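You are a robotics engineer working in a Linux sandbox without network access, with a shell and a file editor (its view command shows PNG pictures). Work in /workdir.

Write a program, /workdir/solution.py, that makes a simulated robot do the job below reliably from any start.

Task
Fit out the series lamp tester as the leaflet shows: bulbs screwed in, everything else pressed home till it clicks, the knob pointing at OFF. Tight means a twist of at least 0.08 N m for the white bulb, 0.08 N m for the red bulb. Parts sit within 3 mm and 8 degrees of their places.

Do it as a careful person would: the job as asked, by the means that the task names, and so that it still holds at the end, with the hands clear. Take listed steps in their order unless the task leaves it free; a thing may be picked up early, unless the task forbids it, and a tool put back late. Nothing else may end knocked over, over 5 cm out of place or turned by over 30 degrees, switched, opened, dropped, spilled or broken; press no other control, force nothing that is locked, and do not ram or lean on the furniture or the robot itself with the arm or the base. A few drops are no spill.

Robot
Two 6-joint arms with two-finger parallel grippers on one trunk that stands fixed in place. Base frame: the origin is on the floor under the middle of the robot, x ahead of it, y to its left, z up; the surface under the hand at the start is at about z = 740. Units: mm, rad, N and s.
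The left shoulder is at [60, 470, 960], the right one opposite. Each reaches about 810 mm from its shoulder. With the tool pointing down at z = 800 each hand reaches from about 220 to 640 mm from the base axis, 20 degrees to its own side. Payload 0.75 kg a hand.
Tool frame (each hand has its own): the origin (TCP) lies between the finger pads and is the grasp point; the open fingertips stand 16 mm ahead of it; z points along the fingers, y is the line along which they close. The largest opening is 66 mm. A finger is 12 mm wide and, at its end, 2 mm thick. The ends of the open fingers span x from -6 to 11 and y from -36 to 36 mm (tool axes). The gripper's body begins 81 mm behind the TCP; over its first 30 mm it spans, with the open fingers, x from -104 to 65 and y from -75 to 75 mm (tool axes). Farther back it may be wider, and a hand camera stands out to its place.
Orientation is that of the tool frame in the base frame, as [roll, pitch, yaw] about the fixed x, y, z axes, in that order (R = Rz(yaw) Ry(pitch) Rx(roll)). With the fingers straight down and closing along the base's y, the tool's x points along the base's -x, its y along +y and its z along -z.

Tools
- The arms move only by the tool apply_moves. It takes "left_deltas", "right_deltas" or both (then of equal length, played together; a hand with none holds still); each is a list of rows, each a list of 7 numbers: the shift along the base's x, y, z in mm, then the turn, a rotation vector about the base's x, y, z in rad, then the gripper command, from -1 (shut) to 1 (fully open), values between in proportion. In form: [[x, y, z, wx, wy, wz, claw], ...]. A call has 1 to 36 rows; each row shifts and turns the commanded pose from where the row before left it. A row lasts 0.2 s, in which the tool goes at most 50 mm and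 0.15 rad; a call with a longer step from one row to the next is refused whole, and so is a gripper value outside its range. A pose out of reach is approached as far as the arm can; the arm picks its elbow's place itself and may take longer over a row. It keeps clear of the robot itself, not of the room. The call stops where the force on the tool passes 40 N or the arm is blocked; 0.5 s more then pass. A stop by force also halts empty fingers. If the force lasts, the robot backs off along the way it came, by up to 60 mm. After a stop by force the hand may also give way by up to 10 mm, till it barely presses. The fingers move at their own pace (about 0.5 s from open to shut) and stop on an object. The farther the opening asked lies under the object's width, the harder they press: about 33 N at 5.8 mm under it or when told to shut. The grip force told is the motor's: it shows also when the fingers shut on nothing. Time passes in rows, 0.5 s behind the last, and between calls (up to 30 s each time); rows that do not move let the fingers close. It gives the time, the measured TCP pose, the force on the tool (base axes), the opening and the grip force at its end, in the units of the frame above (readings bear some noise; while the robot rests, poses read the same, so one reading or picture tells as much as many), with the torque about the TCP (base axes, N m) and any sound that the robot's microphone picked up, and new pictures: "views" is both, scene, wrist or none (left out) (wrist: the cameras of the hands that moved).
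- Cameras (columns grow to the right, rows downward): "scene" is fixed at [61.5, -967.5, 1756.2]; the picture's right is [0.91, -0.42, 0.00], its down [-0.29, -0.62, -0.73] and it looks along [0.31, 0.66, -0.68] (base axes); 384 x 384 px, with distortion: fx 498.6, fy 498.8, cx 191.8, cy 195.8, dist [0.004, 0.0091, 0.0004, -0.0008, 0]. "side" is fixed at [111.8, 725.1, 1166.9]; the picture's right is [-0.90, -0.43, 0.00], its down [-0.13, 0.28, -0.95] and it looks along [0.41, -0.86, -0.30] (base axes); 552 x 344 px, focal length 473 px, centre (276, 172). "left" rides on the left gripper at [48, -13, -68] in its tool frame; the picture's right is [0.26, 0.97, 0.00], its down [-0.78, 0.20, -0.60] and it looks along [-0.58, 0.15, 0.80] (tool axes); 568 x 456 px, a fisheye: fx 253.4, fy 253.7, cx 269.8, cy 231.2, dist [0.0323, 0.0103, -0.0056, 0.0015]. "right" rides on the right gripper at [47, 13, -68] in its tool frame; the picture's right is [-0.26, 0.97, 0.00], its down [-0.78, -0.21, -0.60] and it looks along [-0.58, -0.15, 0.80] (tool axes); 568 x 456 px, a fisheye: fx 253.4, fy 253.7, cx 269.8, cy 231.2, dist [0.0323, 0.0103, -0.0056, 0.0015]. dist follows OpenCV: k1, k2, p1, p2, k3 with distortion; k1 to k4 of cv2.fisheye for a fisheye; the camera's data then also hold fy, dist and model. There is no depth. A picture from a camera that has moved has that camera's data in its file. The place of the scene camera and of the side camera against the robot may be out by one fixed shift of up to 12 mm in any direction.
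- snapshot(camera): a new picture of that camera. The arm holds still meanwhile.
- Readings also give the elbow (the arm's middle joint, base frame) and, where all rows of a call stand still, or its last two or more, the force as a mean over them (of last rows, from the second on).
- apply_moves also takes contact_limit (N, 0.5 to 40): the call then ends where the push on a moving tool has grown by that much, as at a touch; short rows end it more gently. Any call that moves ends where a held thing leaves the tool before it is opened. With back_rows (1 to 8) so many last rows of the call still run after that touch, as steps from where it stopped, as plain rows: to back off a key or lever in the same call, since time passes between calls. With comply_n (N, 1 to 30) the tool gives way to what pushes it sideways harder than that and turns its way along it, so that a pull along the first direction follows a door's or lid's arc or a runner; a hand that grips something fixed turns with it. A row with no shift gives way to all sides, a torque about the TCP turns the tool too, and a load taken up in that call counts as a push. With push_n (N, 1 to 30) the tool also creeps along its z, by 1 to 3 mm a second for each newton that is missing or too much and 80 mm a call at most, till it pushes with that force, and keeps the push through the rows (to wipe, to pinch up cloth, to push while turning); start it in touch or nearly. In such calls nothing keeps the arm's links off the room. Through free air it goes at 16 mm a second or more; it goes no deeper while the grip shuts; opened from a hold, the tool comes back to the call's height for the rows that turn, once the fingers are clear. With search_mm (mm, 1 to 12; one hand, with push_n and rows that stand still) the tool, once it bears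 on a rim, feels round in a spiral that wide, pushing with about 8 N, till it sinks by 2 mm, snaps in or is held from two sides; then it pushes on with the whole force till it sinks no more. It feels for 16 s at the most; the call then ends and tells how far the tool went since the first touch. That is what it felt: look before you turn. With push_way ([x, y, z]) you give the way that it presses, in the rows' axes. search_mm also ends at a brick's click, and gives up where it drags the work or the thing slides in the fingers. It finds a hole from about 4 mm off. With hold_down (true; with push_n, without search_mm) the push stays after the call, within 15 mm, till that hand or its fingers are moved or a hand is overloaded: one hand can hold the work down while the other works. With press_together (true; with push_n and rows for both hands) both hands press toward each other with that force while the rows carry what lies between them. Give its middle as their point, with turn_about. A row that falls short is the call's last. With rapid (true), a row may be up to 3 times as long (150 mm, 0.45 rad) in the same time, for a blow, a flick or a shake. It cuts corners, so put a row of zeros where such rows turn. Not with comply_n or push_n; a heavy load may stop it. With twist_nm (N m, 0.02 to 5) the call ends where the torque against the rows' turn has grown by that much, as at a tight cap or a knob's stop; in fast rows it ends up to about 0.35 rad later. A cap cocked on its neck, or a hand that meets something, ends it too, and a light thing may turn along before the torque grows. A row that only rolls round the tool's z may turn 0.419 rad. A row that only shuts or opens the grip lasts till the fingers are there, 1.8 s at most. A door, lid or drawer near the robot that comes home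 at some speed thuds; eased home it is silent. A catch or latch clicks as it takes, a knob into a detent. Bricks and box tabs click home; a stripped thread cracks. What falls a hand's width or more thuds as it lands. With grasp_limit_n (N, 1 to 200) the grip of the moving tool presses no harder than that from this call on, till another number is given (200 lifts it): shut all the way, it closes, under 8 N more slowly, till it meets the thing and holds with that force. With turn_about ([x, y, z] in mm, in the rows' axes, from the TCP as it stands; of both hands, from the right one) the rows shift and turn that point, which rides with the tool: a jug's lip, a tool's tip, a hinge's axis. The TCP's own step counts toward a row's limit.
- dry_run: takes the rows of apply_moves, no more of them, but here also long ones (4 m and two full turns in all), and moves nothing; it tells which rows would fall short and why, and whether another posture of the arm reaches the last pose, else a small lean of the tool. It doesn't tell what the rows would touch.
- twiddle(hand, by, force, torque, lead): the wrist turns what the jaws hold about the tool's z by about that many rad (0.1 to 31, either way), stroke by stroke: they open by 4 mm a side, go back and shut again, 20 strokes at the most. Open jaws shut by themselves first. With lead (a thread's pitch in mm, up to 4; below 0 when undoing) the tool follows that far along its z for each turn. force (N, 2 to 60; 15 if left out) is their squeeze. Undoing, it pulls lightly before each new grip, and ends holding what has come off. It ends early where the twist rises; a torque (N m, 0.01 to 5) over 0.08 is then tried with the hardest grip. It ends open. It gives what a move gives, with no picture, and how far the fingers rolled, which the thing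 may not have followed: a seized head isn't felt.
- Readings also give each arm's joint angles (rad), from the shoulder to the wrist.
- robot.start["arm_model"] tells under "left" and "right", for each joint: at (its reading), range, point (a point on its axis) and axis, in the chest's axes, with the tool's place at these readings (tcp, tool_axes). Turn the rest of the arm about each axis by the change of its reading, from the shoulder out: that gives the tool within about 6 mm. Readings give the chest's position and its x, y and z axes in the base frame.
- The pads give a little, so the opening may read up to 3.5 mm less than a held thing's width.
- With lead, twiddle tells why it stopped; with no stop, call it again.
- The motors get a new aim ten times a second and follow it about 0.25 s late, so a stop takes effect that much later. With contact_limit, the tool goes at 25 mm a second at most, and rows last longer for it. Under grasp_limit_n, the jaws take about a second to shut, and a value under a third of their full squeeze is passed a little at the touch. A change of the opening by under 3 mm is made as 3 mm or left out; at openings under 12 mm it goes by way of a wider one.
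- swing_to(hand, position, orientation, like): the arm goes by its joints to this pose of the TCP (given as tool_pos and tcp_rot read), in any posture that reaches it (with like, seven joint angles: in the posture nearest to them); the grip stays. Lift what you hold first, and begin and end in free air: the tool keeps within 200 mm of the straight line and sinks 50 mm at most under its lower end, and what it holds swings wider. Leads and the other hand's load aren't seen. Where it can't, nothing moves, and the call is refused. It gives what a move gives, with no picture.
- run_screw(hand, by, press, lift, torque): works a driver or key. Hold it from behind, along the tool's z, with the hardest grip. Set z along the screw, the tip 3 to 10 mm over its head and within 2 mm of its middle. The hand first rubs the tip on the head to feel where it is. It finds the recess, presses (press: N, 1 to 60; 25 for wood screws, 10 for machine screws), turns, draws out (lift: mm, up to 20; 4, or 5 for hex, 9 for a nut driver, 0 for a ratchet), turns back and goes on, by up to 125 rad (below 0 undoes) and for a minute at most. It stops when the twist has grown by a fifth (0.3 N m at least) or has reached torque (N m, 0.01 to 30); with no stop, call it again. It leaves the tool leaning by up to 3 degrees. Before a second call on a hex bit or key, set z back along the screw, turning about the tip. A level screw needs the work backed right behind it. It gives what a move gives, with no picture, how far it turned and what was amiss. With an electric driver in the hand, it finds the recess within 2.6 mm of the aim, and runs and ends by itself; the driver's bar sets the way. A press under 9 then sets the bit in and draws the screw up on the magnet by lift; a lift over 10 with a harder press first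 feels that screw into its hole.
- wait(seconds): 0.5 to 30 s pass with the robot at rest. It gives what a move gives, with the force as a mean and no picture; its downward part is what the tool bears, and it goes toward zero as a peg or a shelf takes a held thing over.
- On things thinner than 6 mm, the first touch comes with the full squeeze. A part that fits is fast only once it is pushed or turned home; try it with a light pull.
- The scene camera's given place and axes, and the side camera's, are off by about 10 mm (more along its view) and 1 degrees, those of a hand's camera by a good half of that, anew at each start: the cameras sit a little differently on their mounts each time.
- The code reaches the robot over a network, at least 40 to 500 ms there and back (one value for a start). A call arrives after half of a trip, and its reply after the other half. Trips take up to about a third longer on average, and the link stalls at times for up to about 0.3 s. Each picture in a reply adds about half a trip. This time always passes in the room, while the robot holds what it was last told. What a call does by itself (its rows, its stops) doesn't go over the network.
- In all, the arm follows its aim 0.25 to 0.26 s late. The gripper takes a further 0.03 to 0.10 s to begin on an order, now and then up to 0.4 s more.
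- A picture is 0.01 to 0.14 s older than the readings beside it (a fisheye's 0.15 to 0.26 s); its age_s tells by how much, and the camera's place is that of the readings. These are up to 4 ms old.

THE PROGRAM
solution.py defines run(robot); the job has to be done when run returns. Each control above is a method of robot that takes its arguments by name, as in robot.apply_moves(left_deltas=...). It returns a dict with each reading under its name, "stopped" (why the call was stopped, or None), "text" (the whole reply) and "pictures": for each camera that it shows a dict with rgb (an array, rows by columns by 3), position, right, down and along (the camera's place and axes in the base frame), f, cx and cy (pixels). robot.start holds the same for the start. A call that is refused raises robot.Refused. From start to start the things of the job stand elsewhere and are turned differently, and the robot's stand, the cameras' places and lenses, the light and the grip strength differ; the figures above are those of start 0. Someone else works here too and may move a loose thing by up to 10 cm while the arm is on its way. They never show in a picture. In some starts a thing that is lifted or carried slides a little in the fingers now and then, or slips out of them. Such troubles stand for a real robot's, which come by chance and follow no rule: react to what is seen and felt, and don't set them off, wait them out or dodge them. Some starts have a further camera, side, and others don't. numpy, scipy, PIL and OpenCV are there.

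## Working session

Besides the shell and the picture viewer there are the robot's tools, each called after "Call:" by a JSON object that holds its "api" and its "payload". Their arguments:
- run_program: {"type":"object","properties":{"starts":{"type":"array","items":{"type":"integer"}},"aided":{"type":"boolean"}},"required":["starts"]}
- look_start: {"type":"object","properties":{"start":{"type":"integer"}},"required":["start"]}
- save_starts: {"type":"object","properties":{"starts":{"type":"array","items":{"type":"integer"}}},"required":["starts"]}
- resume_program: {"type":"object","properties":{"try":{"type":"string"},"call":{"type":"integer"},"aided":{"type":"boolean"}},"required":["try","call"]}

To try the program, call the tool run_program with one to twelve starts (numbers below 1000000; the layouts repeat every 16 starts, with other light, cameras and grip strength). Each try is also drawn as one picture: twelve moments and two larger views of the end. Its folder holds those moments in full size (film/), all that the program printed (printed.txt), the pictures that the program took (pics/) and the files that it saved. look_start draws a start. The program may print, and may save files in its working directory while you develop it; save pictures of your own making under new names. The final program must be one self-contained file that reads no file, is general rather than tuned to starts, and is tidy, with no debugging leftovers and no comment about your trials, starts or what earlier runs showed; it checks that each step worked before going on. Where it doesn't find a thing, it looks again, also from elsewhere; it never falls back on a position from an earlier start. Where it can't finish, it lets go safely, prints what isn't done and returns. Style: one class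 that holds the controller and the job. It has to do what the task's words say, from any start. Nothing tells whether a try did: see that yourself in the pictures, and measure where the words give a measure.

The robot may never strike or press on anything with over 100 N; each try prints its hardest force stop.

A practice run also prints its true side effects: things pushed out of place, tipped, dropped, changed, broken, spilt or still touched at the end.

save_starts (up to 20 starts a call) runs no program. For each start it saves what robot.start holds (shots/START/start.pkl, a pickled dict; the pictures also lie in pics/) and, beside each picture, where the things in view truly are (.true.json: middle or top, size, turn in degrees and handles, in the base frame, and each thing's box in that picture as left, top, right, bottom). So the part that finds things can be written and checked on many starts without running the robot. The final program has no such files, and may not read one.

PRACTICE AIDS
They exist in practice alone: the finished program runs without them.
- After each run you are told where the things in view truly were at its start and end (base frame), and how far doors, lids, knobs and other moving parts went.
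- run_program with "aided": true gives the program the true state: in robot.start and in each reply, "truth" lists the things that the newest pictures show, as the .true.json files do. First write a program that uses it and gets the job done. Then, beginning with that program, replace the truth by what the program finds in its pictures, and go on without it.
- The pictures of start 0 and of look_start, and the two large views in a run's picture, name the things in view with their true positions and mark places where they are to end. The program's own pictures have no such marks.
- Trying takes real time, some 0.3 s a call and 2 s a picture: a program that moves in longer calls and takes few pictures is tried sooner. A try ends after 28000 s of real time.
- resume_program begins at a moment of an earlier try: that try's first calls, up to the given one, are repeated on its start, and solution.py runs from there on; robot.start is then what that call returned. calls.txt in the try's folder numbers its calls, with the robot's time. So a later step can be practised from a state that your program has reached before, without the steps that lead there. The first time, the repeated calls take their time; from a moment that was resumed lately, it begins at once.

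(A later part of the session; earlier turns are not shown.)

```bash
cd /workdir; cat src/i_arm.py src/j_plan.py src/o_take.py
```

```text
class Arm:
    """What is known of one arm: where its tool truly is, in the bench's frame, for given readings.

    The state is filtered from sightings of the bench: the base's pose, the joints' zeros, the tool's seat, the joints' scales."""

    SPREAD = np.r_[15, 15, 10, 0.01, 0.01, 0.03, [0.03] * 6, 0.7, 0.7, 1.0, [0.005] * 3, [0.003] * 6]
    REST = np.array([0, 0.4, 1.2, 0, 1.0, 0])

    def __init__(self, name, start):
        self.name, self.side = name, 1 if name == "left" else -1
        self.chain = Chain(start["arm_model"][name], np.array(start["chest position"]))
        picture = start["pictures"][name]
        self.lens, self.gain, self.casts = Lens(picture), np.ones(3), []
        self.mount = self.given_mount = inv(read_pose(start, name)) @ camera_pose(picture)
        self.aim, self.way, self.opening = read_pose(start, name), np.zeros(6), 66.0
        self.body, self.masks, self.load, self.hold = body_points(self.side), {}, None, None
        self.anchor(at(-500, 0, -TABLE_HEIGHT))

    def anchor(self, base):
        """Begin afresh from a rough pose of the robot's base in the bench's frame."""
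        self.rough, self.state, self.doubt, self.last = base, np.zeros(24), np.diag(self.SPREAD ** 2), self.REST

    def frames(self, state):
        return moved(self.rough, np.zeros(3), state[:6]), nudged(np.eye(4), state[12:18])

    def true_posture(self, reading, state=None):
        state = self.state if state is None else state
        return reading + state[6:12] + state[18:] * (reading - self.REST)

    def read_posture(self, q):
        return self.REST + (q - self.REST - self.state[6:12]) / (1 + self.state[18:])

    def tool(self, q, state=None):
        base, seat = self.frames(self.state if state is None else state)
        return base @ self.chain.forward(q) @ seat

    def posture(self, T):
        base, seat = self.frames(self.state)
        return self.chain.inverse(inv(base) @ T @ inv(seat))

    def margin(self, q):
        return self.chain.margin(self.read_posture(q))

    def camera(self, reading, state):
        """The camera's pose at these joint readings, and its slopes by the state."""
        poses = [self.tool(self.true_posture(reading, s), s) @ self.mount for s in state + np.r_[np.zeros((1, 24)), 1e-5 * np.eye(24)]]
        return poses[0], np.stack([difference(T, poses[0]) for T in poses[1:]], 1) * 1e5

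    def expect(self, reading):
        """Where the camera should be, and the covariance of that."""
        travel = np.abs(reading - self.last).sum()
        self.doubt = self.doubt + np.diag(np.r_[[0.002] * 2, np.zeros(4), [2e-7 * travel] * 6, np.zeros(12)])
        self.last = reading
        T, J = self.camera(reading, self.state)
        return T, J @ self.doubt @ J.T

    def learn(self, reading, camera, information):
        noise = 4 * np.linalg.inv(information + weights(50, 0.3)) + np.linalg.inv(weights(0.2, 0.001))
        state = self.state
        for _ in range(3):
            T, J = self.camera(reading, state)
            K = self.doubt @ J.T @ np.linalg.inv(J @ self.doubt @ J.T + noise)
            state = self.state + K @ (difference(camera, T) + J @ (state - self.state))
        self.state, self.doubt = state, self.doubt - K @ J @ self.doubt
        self.doubt = (self.doubt + self.doubt.T) / 2

    def fingers(self, gap):
        if round(gap) not in self.masks:
            self.masks[round(gap)] = finger_mask(self.lens, self.mount, round(gap))
        return self.masks[round(gap)]


def read_pose(reply, name):
    return pose(Rotation.from_euler("xyz", reply[name + "_tcp_rot"]).as_matrix(), reply[name + "_tool_pos"])


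def camera_pose(picture):
    R = np.c_[picture["right"], picture["down"], picture["along"]]
    return pose(Rotation.from_matrix(R).as_matrix(), picture["position"])


# ---------------------------------------------------------------- planning grips

ROOM_TO_TAKE, ROOM_TO_LEAVE = 13.0, 8.0


class Grips:
    """The ways to hold a kind of part: the tool's poses in the part's frame, the widths held and the drawbacks."""

    def __init__(self, kind):
        poses, widths, drawbacks = [], [], []
        for axis, points in kind.pinches:
            line = np.arange(0, 40, 0.1)
            width = round(2 * line[(kind.solid.distance(points[0] + line[:, None] * axis) > 0).argmax()])
            pitch, flip, depth, k = combinations(around(48 if len(points) > 8 else 24), (-1, 1), (12, 7), np.arange(len(points)))
            across = frame(axis, EZ)
            R = across @ rot_z(pitch) @ rot_x(flip * np.pi / 2)
            T = pose(R, points[k] - TIP[0] * R[..., 0] - depth[:, None] * R[..., 2])
            hand = np.r_[finger_points(min(width + ROOM_TO_TAKE, 66))[::2], finger_points(width + 2)[::2]]
            free = kind.solid.distance(apply(T, hand)).min(1) > 0.5
            poses.append(T[free])
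            widths.append(np.full(free.sum(), width))
            drawbacks.append((0.015 * depth + 0.012 * np.hypot(*points[k, :2].T) + 0.002 * np.abs(points[k, 2]) + 0.3 * (width > 50))[free])
        self.poses, self.widths, self.drawbacks = map(np.concatenate, (poses, widths, drawbacks))

    def shun(self, grip):
        """Make a grip that has failed, and those like it, dearer."""
        self.drawbacks = self.drawbacks + 0.6 * (np.einsum("nij,ij->n", self.poses[:, :3, :3], self.poses[grip, :3, :3]) > 2.9)


def hand_points(arm, width, room, thin=1):
    """Points on a hand that closes on, or opens from, this width, and the clearance that each of them needs."""
    points = np.r_[finger_points(min(width + room, 66)), finger_points(width)[:160:2], arm.body][::thin]
    return points, np.interp(-points[:, 2], [-12, 10, 80], [0.3, 1.5, 6.0])


def hardship(arm, tools, width, room, space, heaps, thin=1, slack=0.0):
    """For each pose of the tool: how awkward it is to bring the hand there from above; infinite where it can't be."""
    cost = np.full(len(tools), np.inf)
    points, needs = hand_points(arm, width, room, thin)
    few = points[(points @ np.random.default_rng(0).normal(size=(3, 60))).argmax(0)]
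    ok = np.flatnonzero((np.float32(tools[:, 2]) @ np.float32(np.c_[few, np.ones(len(few))].T)).min(1) > 0)
    margin = arm.margin(arm.posture(tools[ok])) + 0.02 * slack
    ok, margin = ok[margin > 0], margin[margin > 0]
    margin = np.minimum(margin, arm.margin(arm.posture(shifted(tools[ok], 45 * EZ))) + 0.08 + 0.02 * slack)
    clear = space.clearance(tools[ok], points, needs) + slack
    most, least = heaps.clearance(tools[ok], points[::2])
    cost[ok] = (2.0 * np.maximum(0.2 - margin, 0) + 0.12 * np.maximum(3 - clear, 0) + 0.012 * np.clip(10 - most, 0, 40)
                + 0.06 * np.maximum(4 - least, 0) + 0.15 * (1 + tools[ok, 2, 2]) + 0.8 * np.abs(tools[ok, 2, 1]))
    cost[ok[(clear < 0) | (margin < 0) | (least < -25)]] = np.inf
    return cost


def site_costs(arms, kind, grips, sites, room, space, heaps, thin=1):
    """By site, arm and grip: the least hardship over the part's like turns, and the turn that gives it."""
    costs = np.full((len(sites), len(arms), len(grips.poses), len(kind.spins)), np.inf, np.float32)
    for width in np.unique(grips.widths):
        chosen = grips.widths == width
        held = kind.spins @ grips.poses[chosen, None]
        for k in range(0, len(sites), 12):
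            tools = sites[k:k + 12, None, None] @ held
            level = np.abs(tools[..., 2, 1]) < (0.75 if thin == 1 else 0.1)
            for a, arm in enumerate(arms):
                cost = np.full(level.shape, np.inf)
                cost[level] = hardship(arm, tools[level], width, room, space, heaps, thin)
                costs[k:k + 12, a, chosen] = cost
    return costs.min(-1), costs.argmin(-1)


def first_move(start, spare, goal, drawbacks):
    """The cheapest way from the start to the goal over spare sites, given costs by (site,) arm and grip.

    Gives the arm and the grip of its first move, and the costs of the whole way by where that move ends: the goal comes last."""
    ends, values = np.r_[spare, goal[None]], np.r_[np.full(len(spare), np.inf), 0]
    for _ in range(3):
        onward = (ends + values[:, None, None]).min(0) + drawbacks + 1.0
        values[:-1] = (spare + onward).min((1, 2))
    totals = ends + values[:, None, None] + start + drawbacks + 1.0
    _, arm, grip = np.unravel_index(totals.argmin(), totals.shape)
    return arm, grip, totals[:, arm, grip]

    # ------------------------------------------------------------ taking and leaving

    def spare_sites(self, part):
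        """Poses in which the part could be set down on the bare table in front of the board."""
        kind, sites = part.kind, []
        others = np.array([other.middle for other in self.parts if other is not part] + [1e3 * EZ])
        for side in (-220, -75, 75, 220):
            x, y = combinations(np.arange(-230, -160, 10), side + np.arange(-70, 71, 10))
            spots = np.c_[x, y, 0 * x]
            room = np.minimum(np.linalg.norm(spots[:, None] - others, axis=-1).min(1) - 25, self.heaps.clearance(pose(p=spots), np.zeros((1, 3)))[0])
            best = (np.minimum(room, 90) - 0.25 * np.hypot(x + 190, (y - side) / 2)).argmax()
            if room[best] > kind.size + 10:
                for T in kind.stands:
                    sites += list(pose(rot_z(around(1 if len(kind.spins) > 2 and T[2, 2] > 0.9 else 12)), spots[best]) @ T)
        return np.array(sites).reshape(-1, 4, 4)

    def plan(self, part, socket):
        """The next move of a part toward its socket: the whole way's cost, the arm, the grip, the tool's pose on the part,
        and the sites to which it may go, the best first."""
        kind, grips = part.kind, self.grips[part.kind.name]
        self.refresh(part)
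        (start,), (turns,) = site_costs(self.arms, kind, grips, part.pose[None], ROOM_TO_TAKE, self.space, self.heaps)
        (goal,), _ = site_costs(self.arms, kind, grips, shifted(socket, kind.sink / 4 * EZ)[None], ROOM_TO_LEAVE, self.space, self.heaps)
        sites = []
        a, g, costs = first_move(start, np.zeros((0,) + start.shape), goal, grips.drawbacks)
        if costs.min() > 2.3:
            sites = self.spare_sites(part)
            spare, _ = site_costs(self.arms, kind, grips, sites, ROOM_TO_TAKE, self.space, self.heaps, 3)
            a, g, costs = first_move(start, spare, goal, grips.drawbacks)
        sites = [[*sites, socket][k] for k in np.argsort(costs)[:6] if np.isfinite(costs[k])]
        return costs.min(), self.arms[a], g, kind.spins[turns[a, g]] @ grips.poses[g], sites

    def pick(self, arm, part, grip, width):
        """Take the part and lift it."""
        tool = part.pose @ grip
        up = unit(EZ - tool[:3, 1] * tool[2, 1])
        arm.opening = min(width + ROOM_TO_TAKE, 66)
        self.refresh()
        self.travel(arm, arm.posture(shifted(tool, 45 * up)))
        view = self.snap(arm)
        T, found = fine_pose([view], part.kind, part.pose, self.scenery(part), prior=weights(0.7, 0.02))
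        like = resemblance([view], part.kind, T[None], self.scenery(part))[0]
        log(self, "before the grip", difference(T, part.pose), found, like, view.found)  #DBG
        if found < 0.08 or like < 0:
            raise Trouble("it is no longer where it was")
        self.refresh(part)
        tool = T @ grip
        self.slide(arm, shifted(tool, 20 * up), still=2)
        self.settle(arm, shifted(tool, 20 * up), TIP, (1.5, 4), 2)
        self.slide(arm, tool, 7, still=2)
        self.settle(arm, tool, TIP, (1.5, 1.5))
        log(self, "at the grip", *self.miss(arm, tool, TIP))  #DBG
        if np.linalg.norm(self.miss(arm, tool, TIP)[0]) > 6:
            raise Trouble("the fingers did not get round it")
        self.squeeze(arm)
        log(self, "gap", self.gap(arm), width)  #DBG
        if not -6 < self.gap(arm) - width < 3:
            self.open_to(arm, max(width, self.gap(arm)) + ROOM_TO_TAKE)
            raise Trouble("the fingers did not close on it")
        arm.load, arm.hold, arm.width, arm.origin = part, inv(self.tool(arm)) @ T, width, T
        self.slide(arm, shifted(self.tool(arm), 45 * up), 12, still=3)
        self.check_load(arm, 2.5)

    def check_load(self, arm, doubt):
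        """See how the part lies in the hand; where it has slid, look for it all about the pads."""
        view, part = self.snap(arm), arm.load
        tool, others = view.camera @ inv(arm.mount), self.scenery(part)
        axes = np.kron(np.eye(2), tool[:3, :3])

        def fitted(hold, doubt):
            prior = axes @ weights(np.array([1, 0.5, 1]) * doubt, np.array([0.015, 0.04, 0.015]) * doubt) @ axes.T
            T, found = fine_pose([view], part.kind, tool @ hold, others, (14, 8, 4, 3) if doubt > 1 else (6, 3), prior)
            return found * max(resemblance([view], part.kind, T[None], others)[0], 0), T

        sure, T = fitted(arm.hold, doubt)
        x, z, tilt = combinations(np.arange(-12, 13, 3), np.arange(-12, 13, 3), np.arange(-5, 6) * 0.12)
        holds = pose(rot_y(tilt), np.c_[x, 0 * x, z]) @ arm.hold
        cover = Silhouettes([self.clues(view, part)], part.kind, T[:3, 3]).cover(tool @ holds) - 0.002 * np.hypot(x, z) - 0.05 * np.abs(tilt)
        other, T_other = fitted(holds[cover.argmax()], 2.5)
        log(self, "in hand", difference(inv(tool) @ T, arm.hold), sure, "or", difference(inv(tool) @ T_other, arm.hold), other, view.found, wrong(self, part.kind, T))  #DBG
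        if other > 1.2 * sure + 0.02:
            sure, T = other, T_other
        arm.hold = inv(tool) @ T
        part.put(T)
        return sure

    def target_for(self, arm, site):
        """How awkward a site is for the part as it is held, and the site in the handiest of its like turns."""
        kind = arm.load.kind
        tools = shifted(site, kind.sink / 4 * EZ) @ kind.spins @ inv(arm.hold)
        cost = hardship(arm, tools, arm.width, ROOM_TO_LEAVE, self.space, self.heaps, slack=1.5)
        return cost.min(), site @ kind.spins[cost.argmin()]

    def carrying(self, arm, site, height):
        """The tool's pose that has the held part so high over a site."""
        return shifted(site, height * EZ) @ inv(arm.hold)

    def offset(self, arm, site):
        """Where the held part's foot is, from its place at a site."""
        foot = arm.load.kind.foot * EZ
        return apply(self.tool(arm) @ arm.hold, foot) - apply(site, foot)

    def let_go(self, arm):
        """Open the hand and lift it off."""
        tool, part, arm.load = self.tool(arm), arm.load, None
        part.put(tool @ arm.hold)
        for room in (24, 16, 11, ROOM_TO_LEAVE):
            if self.space.clearance(tool[None], *hand_points(arm, arm.width, room))[0] > 1.5:
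                break
        self.open_to(arm, arm.width + room)
        self.back_off(arm)
        self.refresh()

    def back_off(self, arm):
        tool = self.tool(arm)
        self.slide(arm, shifted(tool, 45 * unit(EZ - tool[:3, 1] * tool[2, 1])), 12)

    def ease(self, arm, point):
        """Stop pressing, and stay."""
        forces = np.r_[self.now[arm.name + "_contact_force"][2] - 10:0:-6, 0]
        self.bear(arm, [self.tool(arm)] * len(forces), point, forces, still=1)

    def set_down(self, arm, site):
        """Put the held part down gently."""
        self.travel(arm, arm.posture(self.carrying(arm, site, 30)))
        self.check_load(arm, 1)
        self.slide(arm, self.carrying(arm, site, 8), still=2)
        point = arm.hold[:3, 3]
        self.brace(arm)
        self.bear(arm, [self.carrying(arm, site, height) for height in (5, 2, 0, -2)], point, [0.1] * 4, still=2)
        log(self, "set down", site[:3, 3], self.offset(arm, site))  #DBG
        self.ease(arm, point)
        self.let_go(arm)

    def put_aside(self, arm):
        """Set the held part down wherever that is handiest."""
        self.refresh(arm.load)
        targets = [self.target_for(arm, site) for site in self.spare_sites(arm.load)] + [(1e3, arm.origin)]
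        self.set_down(arm, min(targets, key=lambda entry: entry[0])[1])

    def move(self, part, socket):
        """Carry a part one stage on its way; tells whether it now stands in its socket."""
        cost, arm, g, grip, sites = self.plan(part, socket)
        log(self, "plan", cost, arm.name, (part.pose @ grip)[:3, 2], [site is socket for site in sites])  #DBG
        if not sites:
            raise Trouble("there is no way to take it")
        try:
            self.pick(arm, part, grip, self.grips[part.kind.name].widths[g])
            for site in sites:
                cost, target = self.target_for(arm, site)
                if np.isfinite(cost):
                    (self.insert if site is socket else self.set_down)(arm, target)
                    return site is socket
            raise Trouble("it can't be brought there as it is held")
        except Trouble:
            self.grips[part.kind.name].shun(g)
            raise
```

```bash
cd /workdir; cat src/p_fit.py; cat tap.py full.py build.sh lg.sh u1.py u2.py
```

```text
    # ------------------------------------------------------------ fitting

    def wiggle(self, arm, tool, point, reach, force=1, turns=8):
        """Lead a point that bears on something round a spiral, mostly by the wrist."""
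        q, nimble = arm.posture(tool), np.array([0.1, 0, 0, 1, 1, 0])[:, None]
        slopes = (apply(arm.tool(q + 1e-4 * np.eye(6)), point) - apply(tool, point))[:, :2] * 1e4
        sideways = unit(slopes[0])
        t = np.linspace(0, 1, int(4.25 * turns) + 1)[1:, None]
        spiral = 1.6 * np.sin(2 * turns * np.pi * t) * sideways + np.cos(2 * turns * np.pi * t) * sideways[::-1] * [1, -1]
        spiral *= reach * (0.4 + 0.6 * t) * (t < 0.95)
        swing = spiral @ np.linalg.solve(slopes.T @ (nimble * slopes) + 30 * np.eye(2), (nimble * slopes).T)
        return self.bear(arm, [tool] * len(t), point, [force] * len(t), swing, still=2)

    def feel_in(self, arm, site):
        """Feel the held part into the mouth of its socket; tells whether it went in."""
        kind = arm.load.kind
        self.slide(arm, self.carrying(arm, site, kind.sink + 6), still=3)
        self.check_load(arm, 1)
        foot = apply(arm.hold, kind.foot * EZ)
        self.settle(arm, self.carrying(arm, site, kind.sink + 4), foot, (1.5, 3), 2)
        self.brace(arm)
        way_in = [self.carrying(arm, site, kind.sink - depth) for depth in (-1, 1, 3)]
        self.bear(arm, way_in, foot, [0.1, 0.1, 1], still=2)
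        log(self, "touch", self.offset(arm, site))  #DBG
        for reach in (4, 5, 6, None):
            off = self.offset(arm, site)
            if off[2] < kind.sink - 2.5 and np.hypot(*off[:2]) < 4:
                return True
            if reach:
                self.wiggle(arm, way_in[-1], foot, reach)
                log(self, "wiggled", self.offset(arm, site))  #DBG
        self.ease(arm, foot)
        return False

    def insert(self, arm, site):
        """Put the held part into its socket, as far as the grip can push it, and let go."""
        kind, self.sounds = arm.load.kind, ""
        self.travel(arm, arm.posture(self.carrying(arm, site, kind.sink + 25)))
        self.check_load(arm, 1)
        if not any(self.feel_in(arm, site) for _ in range(3)):
            raise Trouble("it didn't find its socket")
        tool = shifted(self.carrying(arm, site, 0), self.offset(arm, site) * [1, 1, 0])
        self.push(arm, tool, apply(arm.hold, kind.foot * EZ), (7,) if kind.thread else (7, 11, 15))
        log(self, "eased", self.offset(arm, site))  #DBG
        self.let_go(arm)

    def push(self, arm, tool, point, forces):
        """Press straight down, harder and harder, until it clicks; gives the height at which the point ended."""
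        force = 0
        for wanted in forces:
            if "snap" in self.sounds:
                break
            felt = self.now[arm.name + "_contact_force"][2] if force else 4
            last, force = force, min(force + max(wanted - felt, 1), wanted + 4)
            stopped = self.bear(arm, [tool] * 2, point, [(last + force) / 2, force], still=3)
            log(self, "push", wanted, force, *self.miss(arm, tool, point))  #DBG
            if not stopped and wanted > 20 and "snap" not in self.sounds:
                stopped = self.wiggle(arm, tool, point, 3, force, 2)
                log(self, "rocked", *self.miss(arm, tool, point))  #DBG
            if stopped or np.hypot(*self.miss(arm, tool, point)[0][:2]) > 6:
                break
        height = self.miss(arm, tool, point)[0][2]
        self.ease(arm, point)
        return height

    def press_home(self, part, socket):
        """Press on a part that stands in its socket with the shut fingertips; gives how far it still stood out."""
        R = pointing(*combinations(around(24), np.radians([0, 10, 20, 30, 38, 46, 54]), around(8)))
        ends = np.concatenate([finger_corners(0, side)[0] for side in (-1, 1)])
        low = np.exp(-2 * (R[:, 2] @ (ends - TIP).T))
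        tips = low @ ends / low.sum(1, keepdims=True)
        tools = pose(R, apply(socket, part.kind.top * EZ) - np.einsum("nij,nj->ni", R, tips))
        self.refresh(part)
        costs = np.array([hardship(arm, tools, 0, 0, self.space, self.heaps, 2) + 0.2 * (arm is not self.active) for arm in self.arms])
        a, k = np.unravel_index((costs + 0.6 * R[:, 2, 2]).argmin(), costs.shape)
        if not np.isfinite(costs[a, k]):
            raise Trouble("it can't be pressed")
        arm, tool, tip = self.arms[a], tools[k], tips[k]
        proud = np.clip(part.middle[2] - socket[2, 3], 3, part.kind.sink)
        log(self, "press with", arm.name, R[k, :, 2], costs[a, k], proud)  #DBG
        self.refresh()
        arm.opening = 0.0
        self.travel(arm, arm.posture(shifted(tool, (proud + 19) * EZ)))
        self.snap(arm)
        self.slide(arm, shifted(tool, (proud + 7) * EZ), still=2)
        self.settle(arm, shifted(tool, (proud + 7) * EZ), tip, (1.2, 3), 3)
        self.brace(arm)
        self.bear(arm, [shifted(tool, height * EZ) for height in np.linspace(proud + 4, 1, 3)], tip, [0.1, 0.1, 1], still=1)
        log(self, "tip on", *self.miss(arm, tool, tip))  #DBG
        height = self.push(arm, tool, tip, (10, 14, 18, 22, 26, 30, 33))
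        self.back_off(arm)
        return height

    def stroke_for(self, part):
        """The arm, and the poses of its tool along the longest handy clockwise stroke round a bulb."""
        lean, roll, azimuth = combinations(np.radians(np.arange(0, 75, 6)), (0, np.pi), -around(60))
        R = pointing(azimuth, lean, roll)
        tools, best = pose(R, part.middle - R @ PADS), (-np.inf,)
        self.refresh(part)
        for arm in self.arms:
            costs = np.maximum(*(hardship(arm, shifted(tools, z * EZ), 45, 14, self.space, self.heaps, 2) for z in (0, -part.kind.thread)))
            costs, q = costs.reshape(-1, 60), arm.posture(tools).reshape(-1, 60, 6)
            costs[np.abs(q - np.roll(q, -1, 1)).max(-1) > 0.4] = np.inf
            for n in range(4, 32):
                runs = (np.arange(60)[:, None] + np.arange(n)) % 60
                worth = np.log(n) - 2.5 * costs[:, runs].max(-1)
                row, first = np.unravel_index(worth.argmax(), worth.shape)
                best = max(best, (worth.max(), arm, tools[60 * row + runs[first]]), key=lambda entry: entry[0])
        if not np.isfinite(best[0]):
            raise Trouble("it can't be turned")
        self.refresh()
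        return best[1:]

    def stroke(self, arm, tools, force, **options):
        """Hold the globe lightly, turn it, let go and swing back; tells whether the twist stopped the hand."""
        self.settle(arm, tools[0], PADS, (1.5, 2), 2)
        self.squeeze(arm, force)
        if not 38 < self.gap(arm) < 48:
            self.open_to(arm, 59)
            raise Trouble("the fingers did not close on it")
        stopped = self.follow(arm, arm.posture(tools[1:]), still=1, **options)
        log(self, "turned", *self.miss(arm, tools[-1], PADS))  #DBG
        self.open_to(arm, 59)
        done = np.linalg.norm(tools[:, :3, :3] - self.tool(arm)[:3, :3], axis=(1, 2)).argmin()
        self.follow(arm, arm.posture(tools[done::-1]), still=3)
        return bool(stopped)

    def screw_in(self, part, socket):
        """Turn a bulb that stands in its holder until it is down and the twist has risen."""
        kind, heights = part.kind, []
        part.put(shifted(socket, min(part.middle[2] - socket[2, 3], 0) * EZ))
        arm, tools = self.stroke_for(part)
        tools, per_turn = shifted(tools, -part.middle), 60 / (len(tools) - 1)
        log(self, "strokes", arm.name, len(tools), tools[0, :3, 2])  #DBG
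        arm.opening = 59.0
        self.travel(arm, arm.posture(shifted(tools[0], part.middle + 40 * EZ)))
        self.slide(arm, shifted(tools[0], part.middle), still=3)
        stopped = False
        for count in range(int(5 * per_turn) + 3):
            view = self.snap(arm)
            T, found = fine_pose([view], kind, part.pose, self.scenery(part), prior=weights(np.array([1, 1, 3]), 0.02))
            part.put(shifted(socket, (T[2, 3] - socket[2, 3]) * EZ))
            heights.append(T[2, 3] - socket[2, 3] + kind.thread)
            log(self, "bulb at", T[:3, 3] - socket[:3, 3], found, view.found, wrong(self, kind, T))  #DBG
            still = count >= per_turn and heights[-1 - int(per_turn)] - heights[-1] < 0.8
            if found < 0.12 or still and heights[-1] > 2.5:
                raise Trouble("it doesn't go down its thread")
            if heights[-1] < 2.5 and (stopped or still):
                self.stroke(arm, shifted(tools[:7], part.middle), 12)
                self.back_off(arm)
                return
            stopped = self.stroke(arm, shifted(tools, part.middle - (heights[-1] > 4) * EZ), 10, twist_nm=0.18)
        raise Trouble("it doesn't get tight")

    def misfit(self, part, socket):
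        """How far a part's foot is off its place, across and in height, and by what angle the part is off."""
        kind, T = part.kind, inv(socket) @ part.pose
        foot = apply(T, kind.foot * EZ) - kind.foot * EZ
        angle = angle_between(T[:3, 2], EZ) if len(kind.spins) > 2 else min(np.linalg.norm(rotvec(T @ spin)) for spin in kind.spins)
        return np.hypot(*foot[:2]), foot[2], angle

    def stands_in(self, part, socket):
        across, height, angle = self.misfit(part, socket)
        return across < 4.5 and height < part.kind.sink - 1.5 and angle < 0.3

    def fasten(self, part, socket):
        """Screw in or press home a part that stands in its socket."""
        if part.kind.thread:
            return self.screw_in(part, socket)
        for _ in range(2):
            if "snap" in self.sounds:
                return
            height = self.press_home(part, socket)
        if "snap" not in self.sounds and abs(height) > 1.5:
            raise Trouble("it doesn't click home")

    def confirm(self, part, socket):
        """See that a part sits in its place."""
        kind = part.kind
        home = shifted(socket, -kind.thread * EZ)
        part.put(home)
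        self.refresh()
        views = self.look_round(self.active, part.middle, 170, 2, 1.0)
        T, found = fine_pose(views, kind, true_twin(views, kind, home, self.scenery(part)), self.scenery(part))
        part.put(T)
        like = resemblance(views, kind, T[None], self.scenery(part))[0]
        across, height, angle = self.misfit(part, home)
        log(self, "confirm", across, height, np.degrees(angle), found, like, wrong(self, kind, T))  #DBG
        part.put(home)
        part.socket = socket

    # ------------------------------------------------------------ the job

    def recover(self):
        """After a trouble: get the hand clear and empty."""
        arm = self.active
        for _ in range(3 if arm else 0):
            try:
                if self.clearance(self.tool(arm)[None], self.outline(arm))[0] < 15:
                    self.back_off(arm)
                if arm.load:
                    self.put_aside(arm)
                return
            except Trouble as trouble:
                log(self, "while recovering:", trouble)  #DBG

    def fit(self, kind, socket):
        """Fill one socket; gives the last trouble where that fails."""
        last = "it was moved to and fro"
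        for _ in range(8):
            try:
                part, self.sounds = self.choose(kind, socket), ""
                if self.stands_in(part, socket) or self.move(part, socket):
                    self.fasten(part, socket)
                    self.confirm(part, socket)
                    return None
            except Trouble as trouble:
                log(self, "TROUBLE", trouble)  #DBG
                last = str(trouble)
                self.recover()
        return last

    def work(self):
        if not self.surveys:  #DBG
            self.get_ready()
            self.survey()
        for kind in self.kinds.values():
            for socket in self.open_sockets(kind):
                checkpoint(self)  #DBG
                print("==", kind.name, socket[:2, 3], MB())  #DBG
                trouble = self.fit(kind, socket)
                if trouble:
                    print(f"Not done: the {kind.name} ({trouble}).")
                    return
        self.park(self.active)


import pickle, traceback, zlib
class Tap:
    """dev only: records every call"""
    def __init__(s,robot):
        s.r=robot; s.start=robot.start; s.Refused=robot.Refused; s.f=open('calls.pkl','wb'); s.n=0; s.all=[]; s.truth=robot.start.get('truth'); s.put('start',{},robot.start)
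    def put(s,name,kw,out):
        out=dict(out)
        for t in out.get('truth') or []:
            if 'centre' in t and not any(u['name']==t['name'] and np.linalg.norm(np.subtract(u['centre'],t['centre']))<5 for u in s.all): s.all.append(t)
        if out.get('truth'): s.truth=out['truth']
        if out.get('pictures'): out['pictures']={c:{**p,'rgb':cv2.imencode('.png',p['rgb'])[1].tobytes()} for c,p in out['pictures'].items()}
        pickle.dump((name,kw,out),s.f); s.f.flush()
    def note(s,*a): pickle.dump(('note',a,None),s.f)
    def __getattr__(s,name):
        def call(**kw):
            out=getattr(s.r,name)(**kw); s.n+=1; s.put(name,kw,out); return out
        return call
np.set_printoptions(suppress=True,linewidth=200,precision=2)
import resource, gzip
class _P(pickle.Pickler):
    def persistent_id(s,o):
        if isinstance(o,type) and globals().get(o.__name__) is o: return o.__name__
        if type(o).__name__ in('Tap','Replay'): return 'ROBOT'
class _U(pickle.Unpickler):
    def persistent_load(s,n): return None if n=='ROBOT' else globals()[n]
def checkpoint(job):
    now=job.now; job.now=None
    with gzip.open('state_%d.pkl'%job.robot.n,'wb',1) as f: _P(f).dump(job)
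    job.now=now; print('checkpoint',job.robot.n)
def restore(robot,run,n):
    with gzip.open('/workdir/runs/%s/state_%d.pkl'%(run,n),'rb') as f: job=_U(f).load()
    job.robot=Tap(robot); job.robot.n=n; job.now=robot.start; return job
def MB(): return 'MB %d cpu %.0f'%(resource.getrusage(0).ru_maxrss//1024,time.process_time())
def show(job,arm,tag,site=None):
    r=job.now; h=arm.name; s=''
    if site is not None:
        T=job.tool(arm)@arm.hold; f=np.array([0,0,arm.load.kind.foot]); s='foot %s rot %s'%((apply(T,f)-apply(site,f)).round(1),np.degrees(difference(T,site)[3:]).round(1))
    print(tag,'#%d t%.0f'%(job.robot.n,r['time_s']),s,'F',np.round(r.get(h+'_mean force',r[h+'_contact_force']),1),'gap',job.gap(arm),(r['stopped'] or '')[:60],r.get('heard',''))
def log(job,*a):
    r=job.now; h=(job.active or job.right).name
    f=lambda v:'%.2f'%v if isinstance(v,(float,np.floating)) else str(np.round(v,2)) if isinstance(v,np.ndarray) else str(v)
    print('#%d t%.0f'%(job.robot.n,r['time_s']),*map(f,a),'| F',np.round(r.get(h+'_mean force',r[h+'_contact_force']),1),r[h+'_finger_gap'],(r['stopped'] or '')[:70],r.get('heard',''))
TRUE={'lens':'orange neon lens','knob':'regulator knob','link':'black shorting link','fuse':'china fuse carrier'}
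def wrong(job,kind,T):
    """estimated pose against the truth of the newest picture"""
    r=job.robot
    if T is None or not getattr(r,'truth',None): return ''
    for t in r.truth:
        if t['name']=='series lamp tester': r.tester=t
    if not isinstance(r.__dict__.get('tester'),dict): return ''
    B=pose(rot_z(np.radians(r.tester['yaw']+90)),[*r.tester['centre'][:2],740.]); W=B@T
    name=TRUE.get(kind.name,kind.name.replace(' cap',' test cap')); mid=apply(W,(kind.top+kind.foot)/2*EZ)
    c=[t for t in r.truth if t['name']==name]
    if not c: return '(unseen)'
    t=min(c,key=lambda t:np.linalg.norm(t['centre']-mid)); s=''
    if kind.name=='knob': s=' yaw %.0f/%.0f'%(np.degrees(np.arctan2(T[1,0],T[0,0])),(t['yaw']-r.tester['yaw']+180)%360-180)
    return '(err %s tilt %.0f/%d%s)'%((mid-t['centre']).round(0),np.degrees(angle_between(W[:3,2],EZ)),t['tilt'],s)
def finish(job):
    r=job.robot; print('DONE' if all(not job.open_sockets(k) for k in job.kinds.values()) else 'INCOMPLETE',MB(),'t',job.now['time_s'])
def guarded(job):
    try: job.work()
    except Exception: traceback.print_exc(file=sys.stdout)
    finish(job)
import sys
def run(robot):
    with open('log.txt','w',buffering=1) as f:
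        out,sys.stdout=sys.stdout,f
        job=Job(Tap(robot)); guarded(job); sys.stdout=out
    print(*[l[:110] for l in open('log.txt') if any(w in l for w in ('TROUBLE','Not done','Error','DONE','INCOMPL'))][-6:],sep='')
#!/bin/bash
# build.sh [tail]: src + (tap + dev tail)
cd /workdir; if [ -n "$1" ]; then cat src/[a-y]_*.py tap.py $1 > solution.py; else cat src/[a-z]_*.py > solution.py; fi; python3 -m py_compile solution.py && wc -l solution.py
#!/bin/bash
# lg.sh run [pattern]
grep -E "${2:-^==|inspected|plan|TROUBLE|confirm|Not done|Error|DONE|INCOMPL}" runs/$1/log.txt | sed -E 's/np.float64//g; s/\| F .*\] [0-9.]+ / /; s/ +/ /g; s/\[ /[/g' | cut -c1-${3:-150}
from dev import *
SURV=['021_start%d'%i for i in range(8)]+['022_start%d'%i for i in range(8,16)]
def truth(run):
    tr=pickle.load(open(f'runs/{run}/truth.pkl','rb')); c=np.array([t for t in tr if t['name']=='series lamp tester'][0]['centre']); c[2]=740
    return [(kindof(t['name']),np.array(t['centre'])-c,t) for t in tr if kindof(t['name'])]
K=kinds()
def kindof(n):
    for k in K:
        if all(w in n for w in k.split()) and 'coil' not in n: return k
def mid(kind,T): return apply(T,np.array([0,0,(kind.foot+kind.top)/2]))
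def state(run,n=None):
    n=n or min(int(f.split('_')[-1][:-4]) for f in glob.glob(f'runs/{run}/state_*.pkl'))
    with gzip.open(f'runs/{run}/state_{n}.pkl','rb') as f: return _U(f).load()
from dev import _U
def judge(run,parts):
    tr=truth(run); o=[]; used=set()
    for k,c,t in tr:
        m=[(np.linalg.norm(mid(p.kind,p.pose)-c),i) for i,p in enumerate(parts) if p.kind.name==k]
        d,i=min(m) if m else (999,-1)
        if d>15: o.append('MISS %s %s/%d'%(k,c,t['tilt'])); continue
        used.add(i); e=np.degrees(np.arccos(parts[i].pose[2,2]))-t['tilt']
        if d>5 or abs(e)>20: o.append('%s off %.0f,%.0f/%d'%(k,d,e,t['tilt']))
    o+=['FALSE %s %s'%(p.kind.name,p.middle.round()) for i,p in enumerate(parts) if i not in used]
    return '; '.join(o)
if __name__=='__main__':
    for run in SURV: print(run[4:],judge(run,state(run).parts))
from u1 import *
def crop(v,c,r,n=150):
    d=c-v.eye; R=frame(d,np.cross(d,EZ)); a=np.linspace(-r,r,n); X,Y=np.meshgrid(a,a)
    uv=v.project(c+X[...,None]*R[:,0]+Y[...,None]*R[:,1]).astype(np.float32)
    im=cv2.remap(np.float32(v.image/64),uv,None,cv2.INTER_CUBIC)
    return (255*(np.clip(im,0,255)/255)**0.7).astype(np.uint8)[...,::-1],uv
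B=bench(); SC=[(B,np.eye(4))]
def show_case(run,c,paint,n=4,r=45,C=None):
    C=C or [Clues(v,B) for v in loadviews(run)]; ims=[]
    W=witnesses(C,np.array(c,float),n)
    for w in W:
        im,uv=crop(w.view,np.array(c,float),r); m=cv2.remap(w.of(paint),uv/2,None,cv2.INTER_LINEAR)
        ims+=[im,np.uint8(np.repeat((m[...,None]+1)*127,3,2))]
    return ims+[np.zeros((150,150,3),np.uint8)]*(2*n-len(ims))
if __name__=='__main__':
    ims=[]
    for s,c,p in ((3,(71,-331,15),BAKELITE),(3,(-103,-372,14),BAKELITE),(4,(81,-307,28),BAKELITE),(5,(-115,-334,20),CHINA),(8,(-135,-324,15),BAKELITE),(10,(-100,-225,30),BAKELITE),(11,(95,-331,15),BAKELITE),(12,(125,-367,9),BAKELITE)):
        ims+=show_case(SURV[s],c,p)
    mon(ims,'v/a.png',8,1)
```

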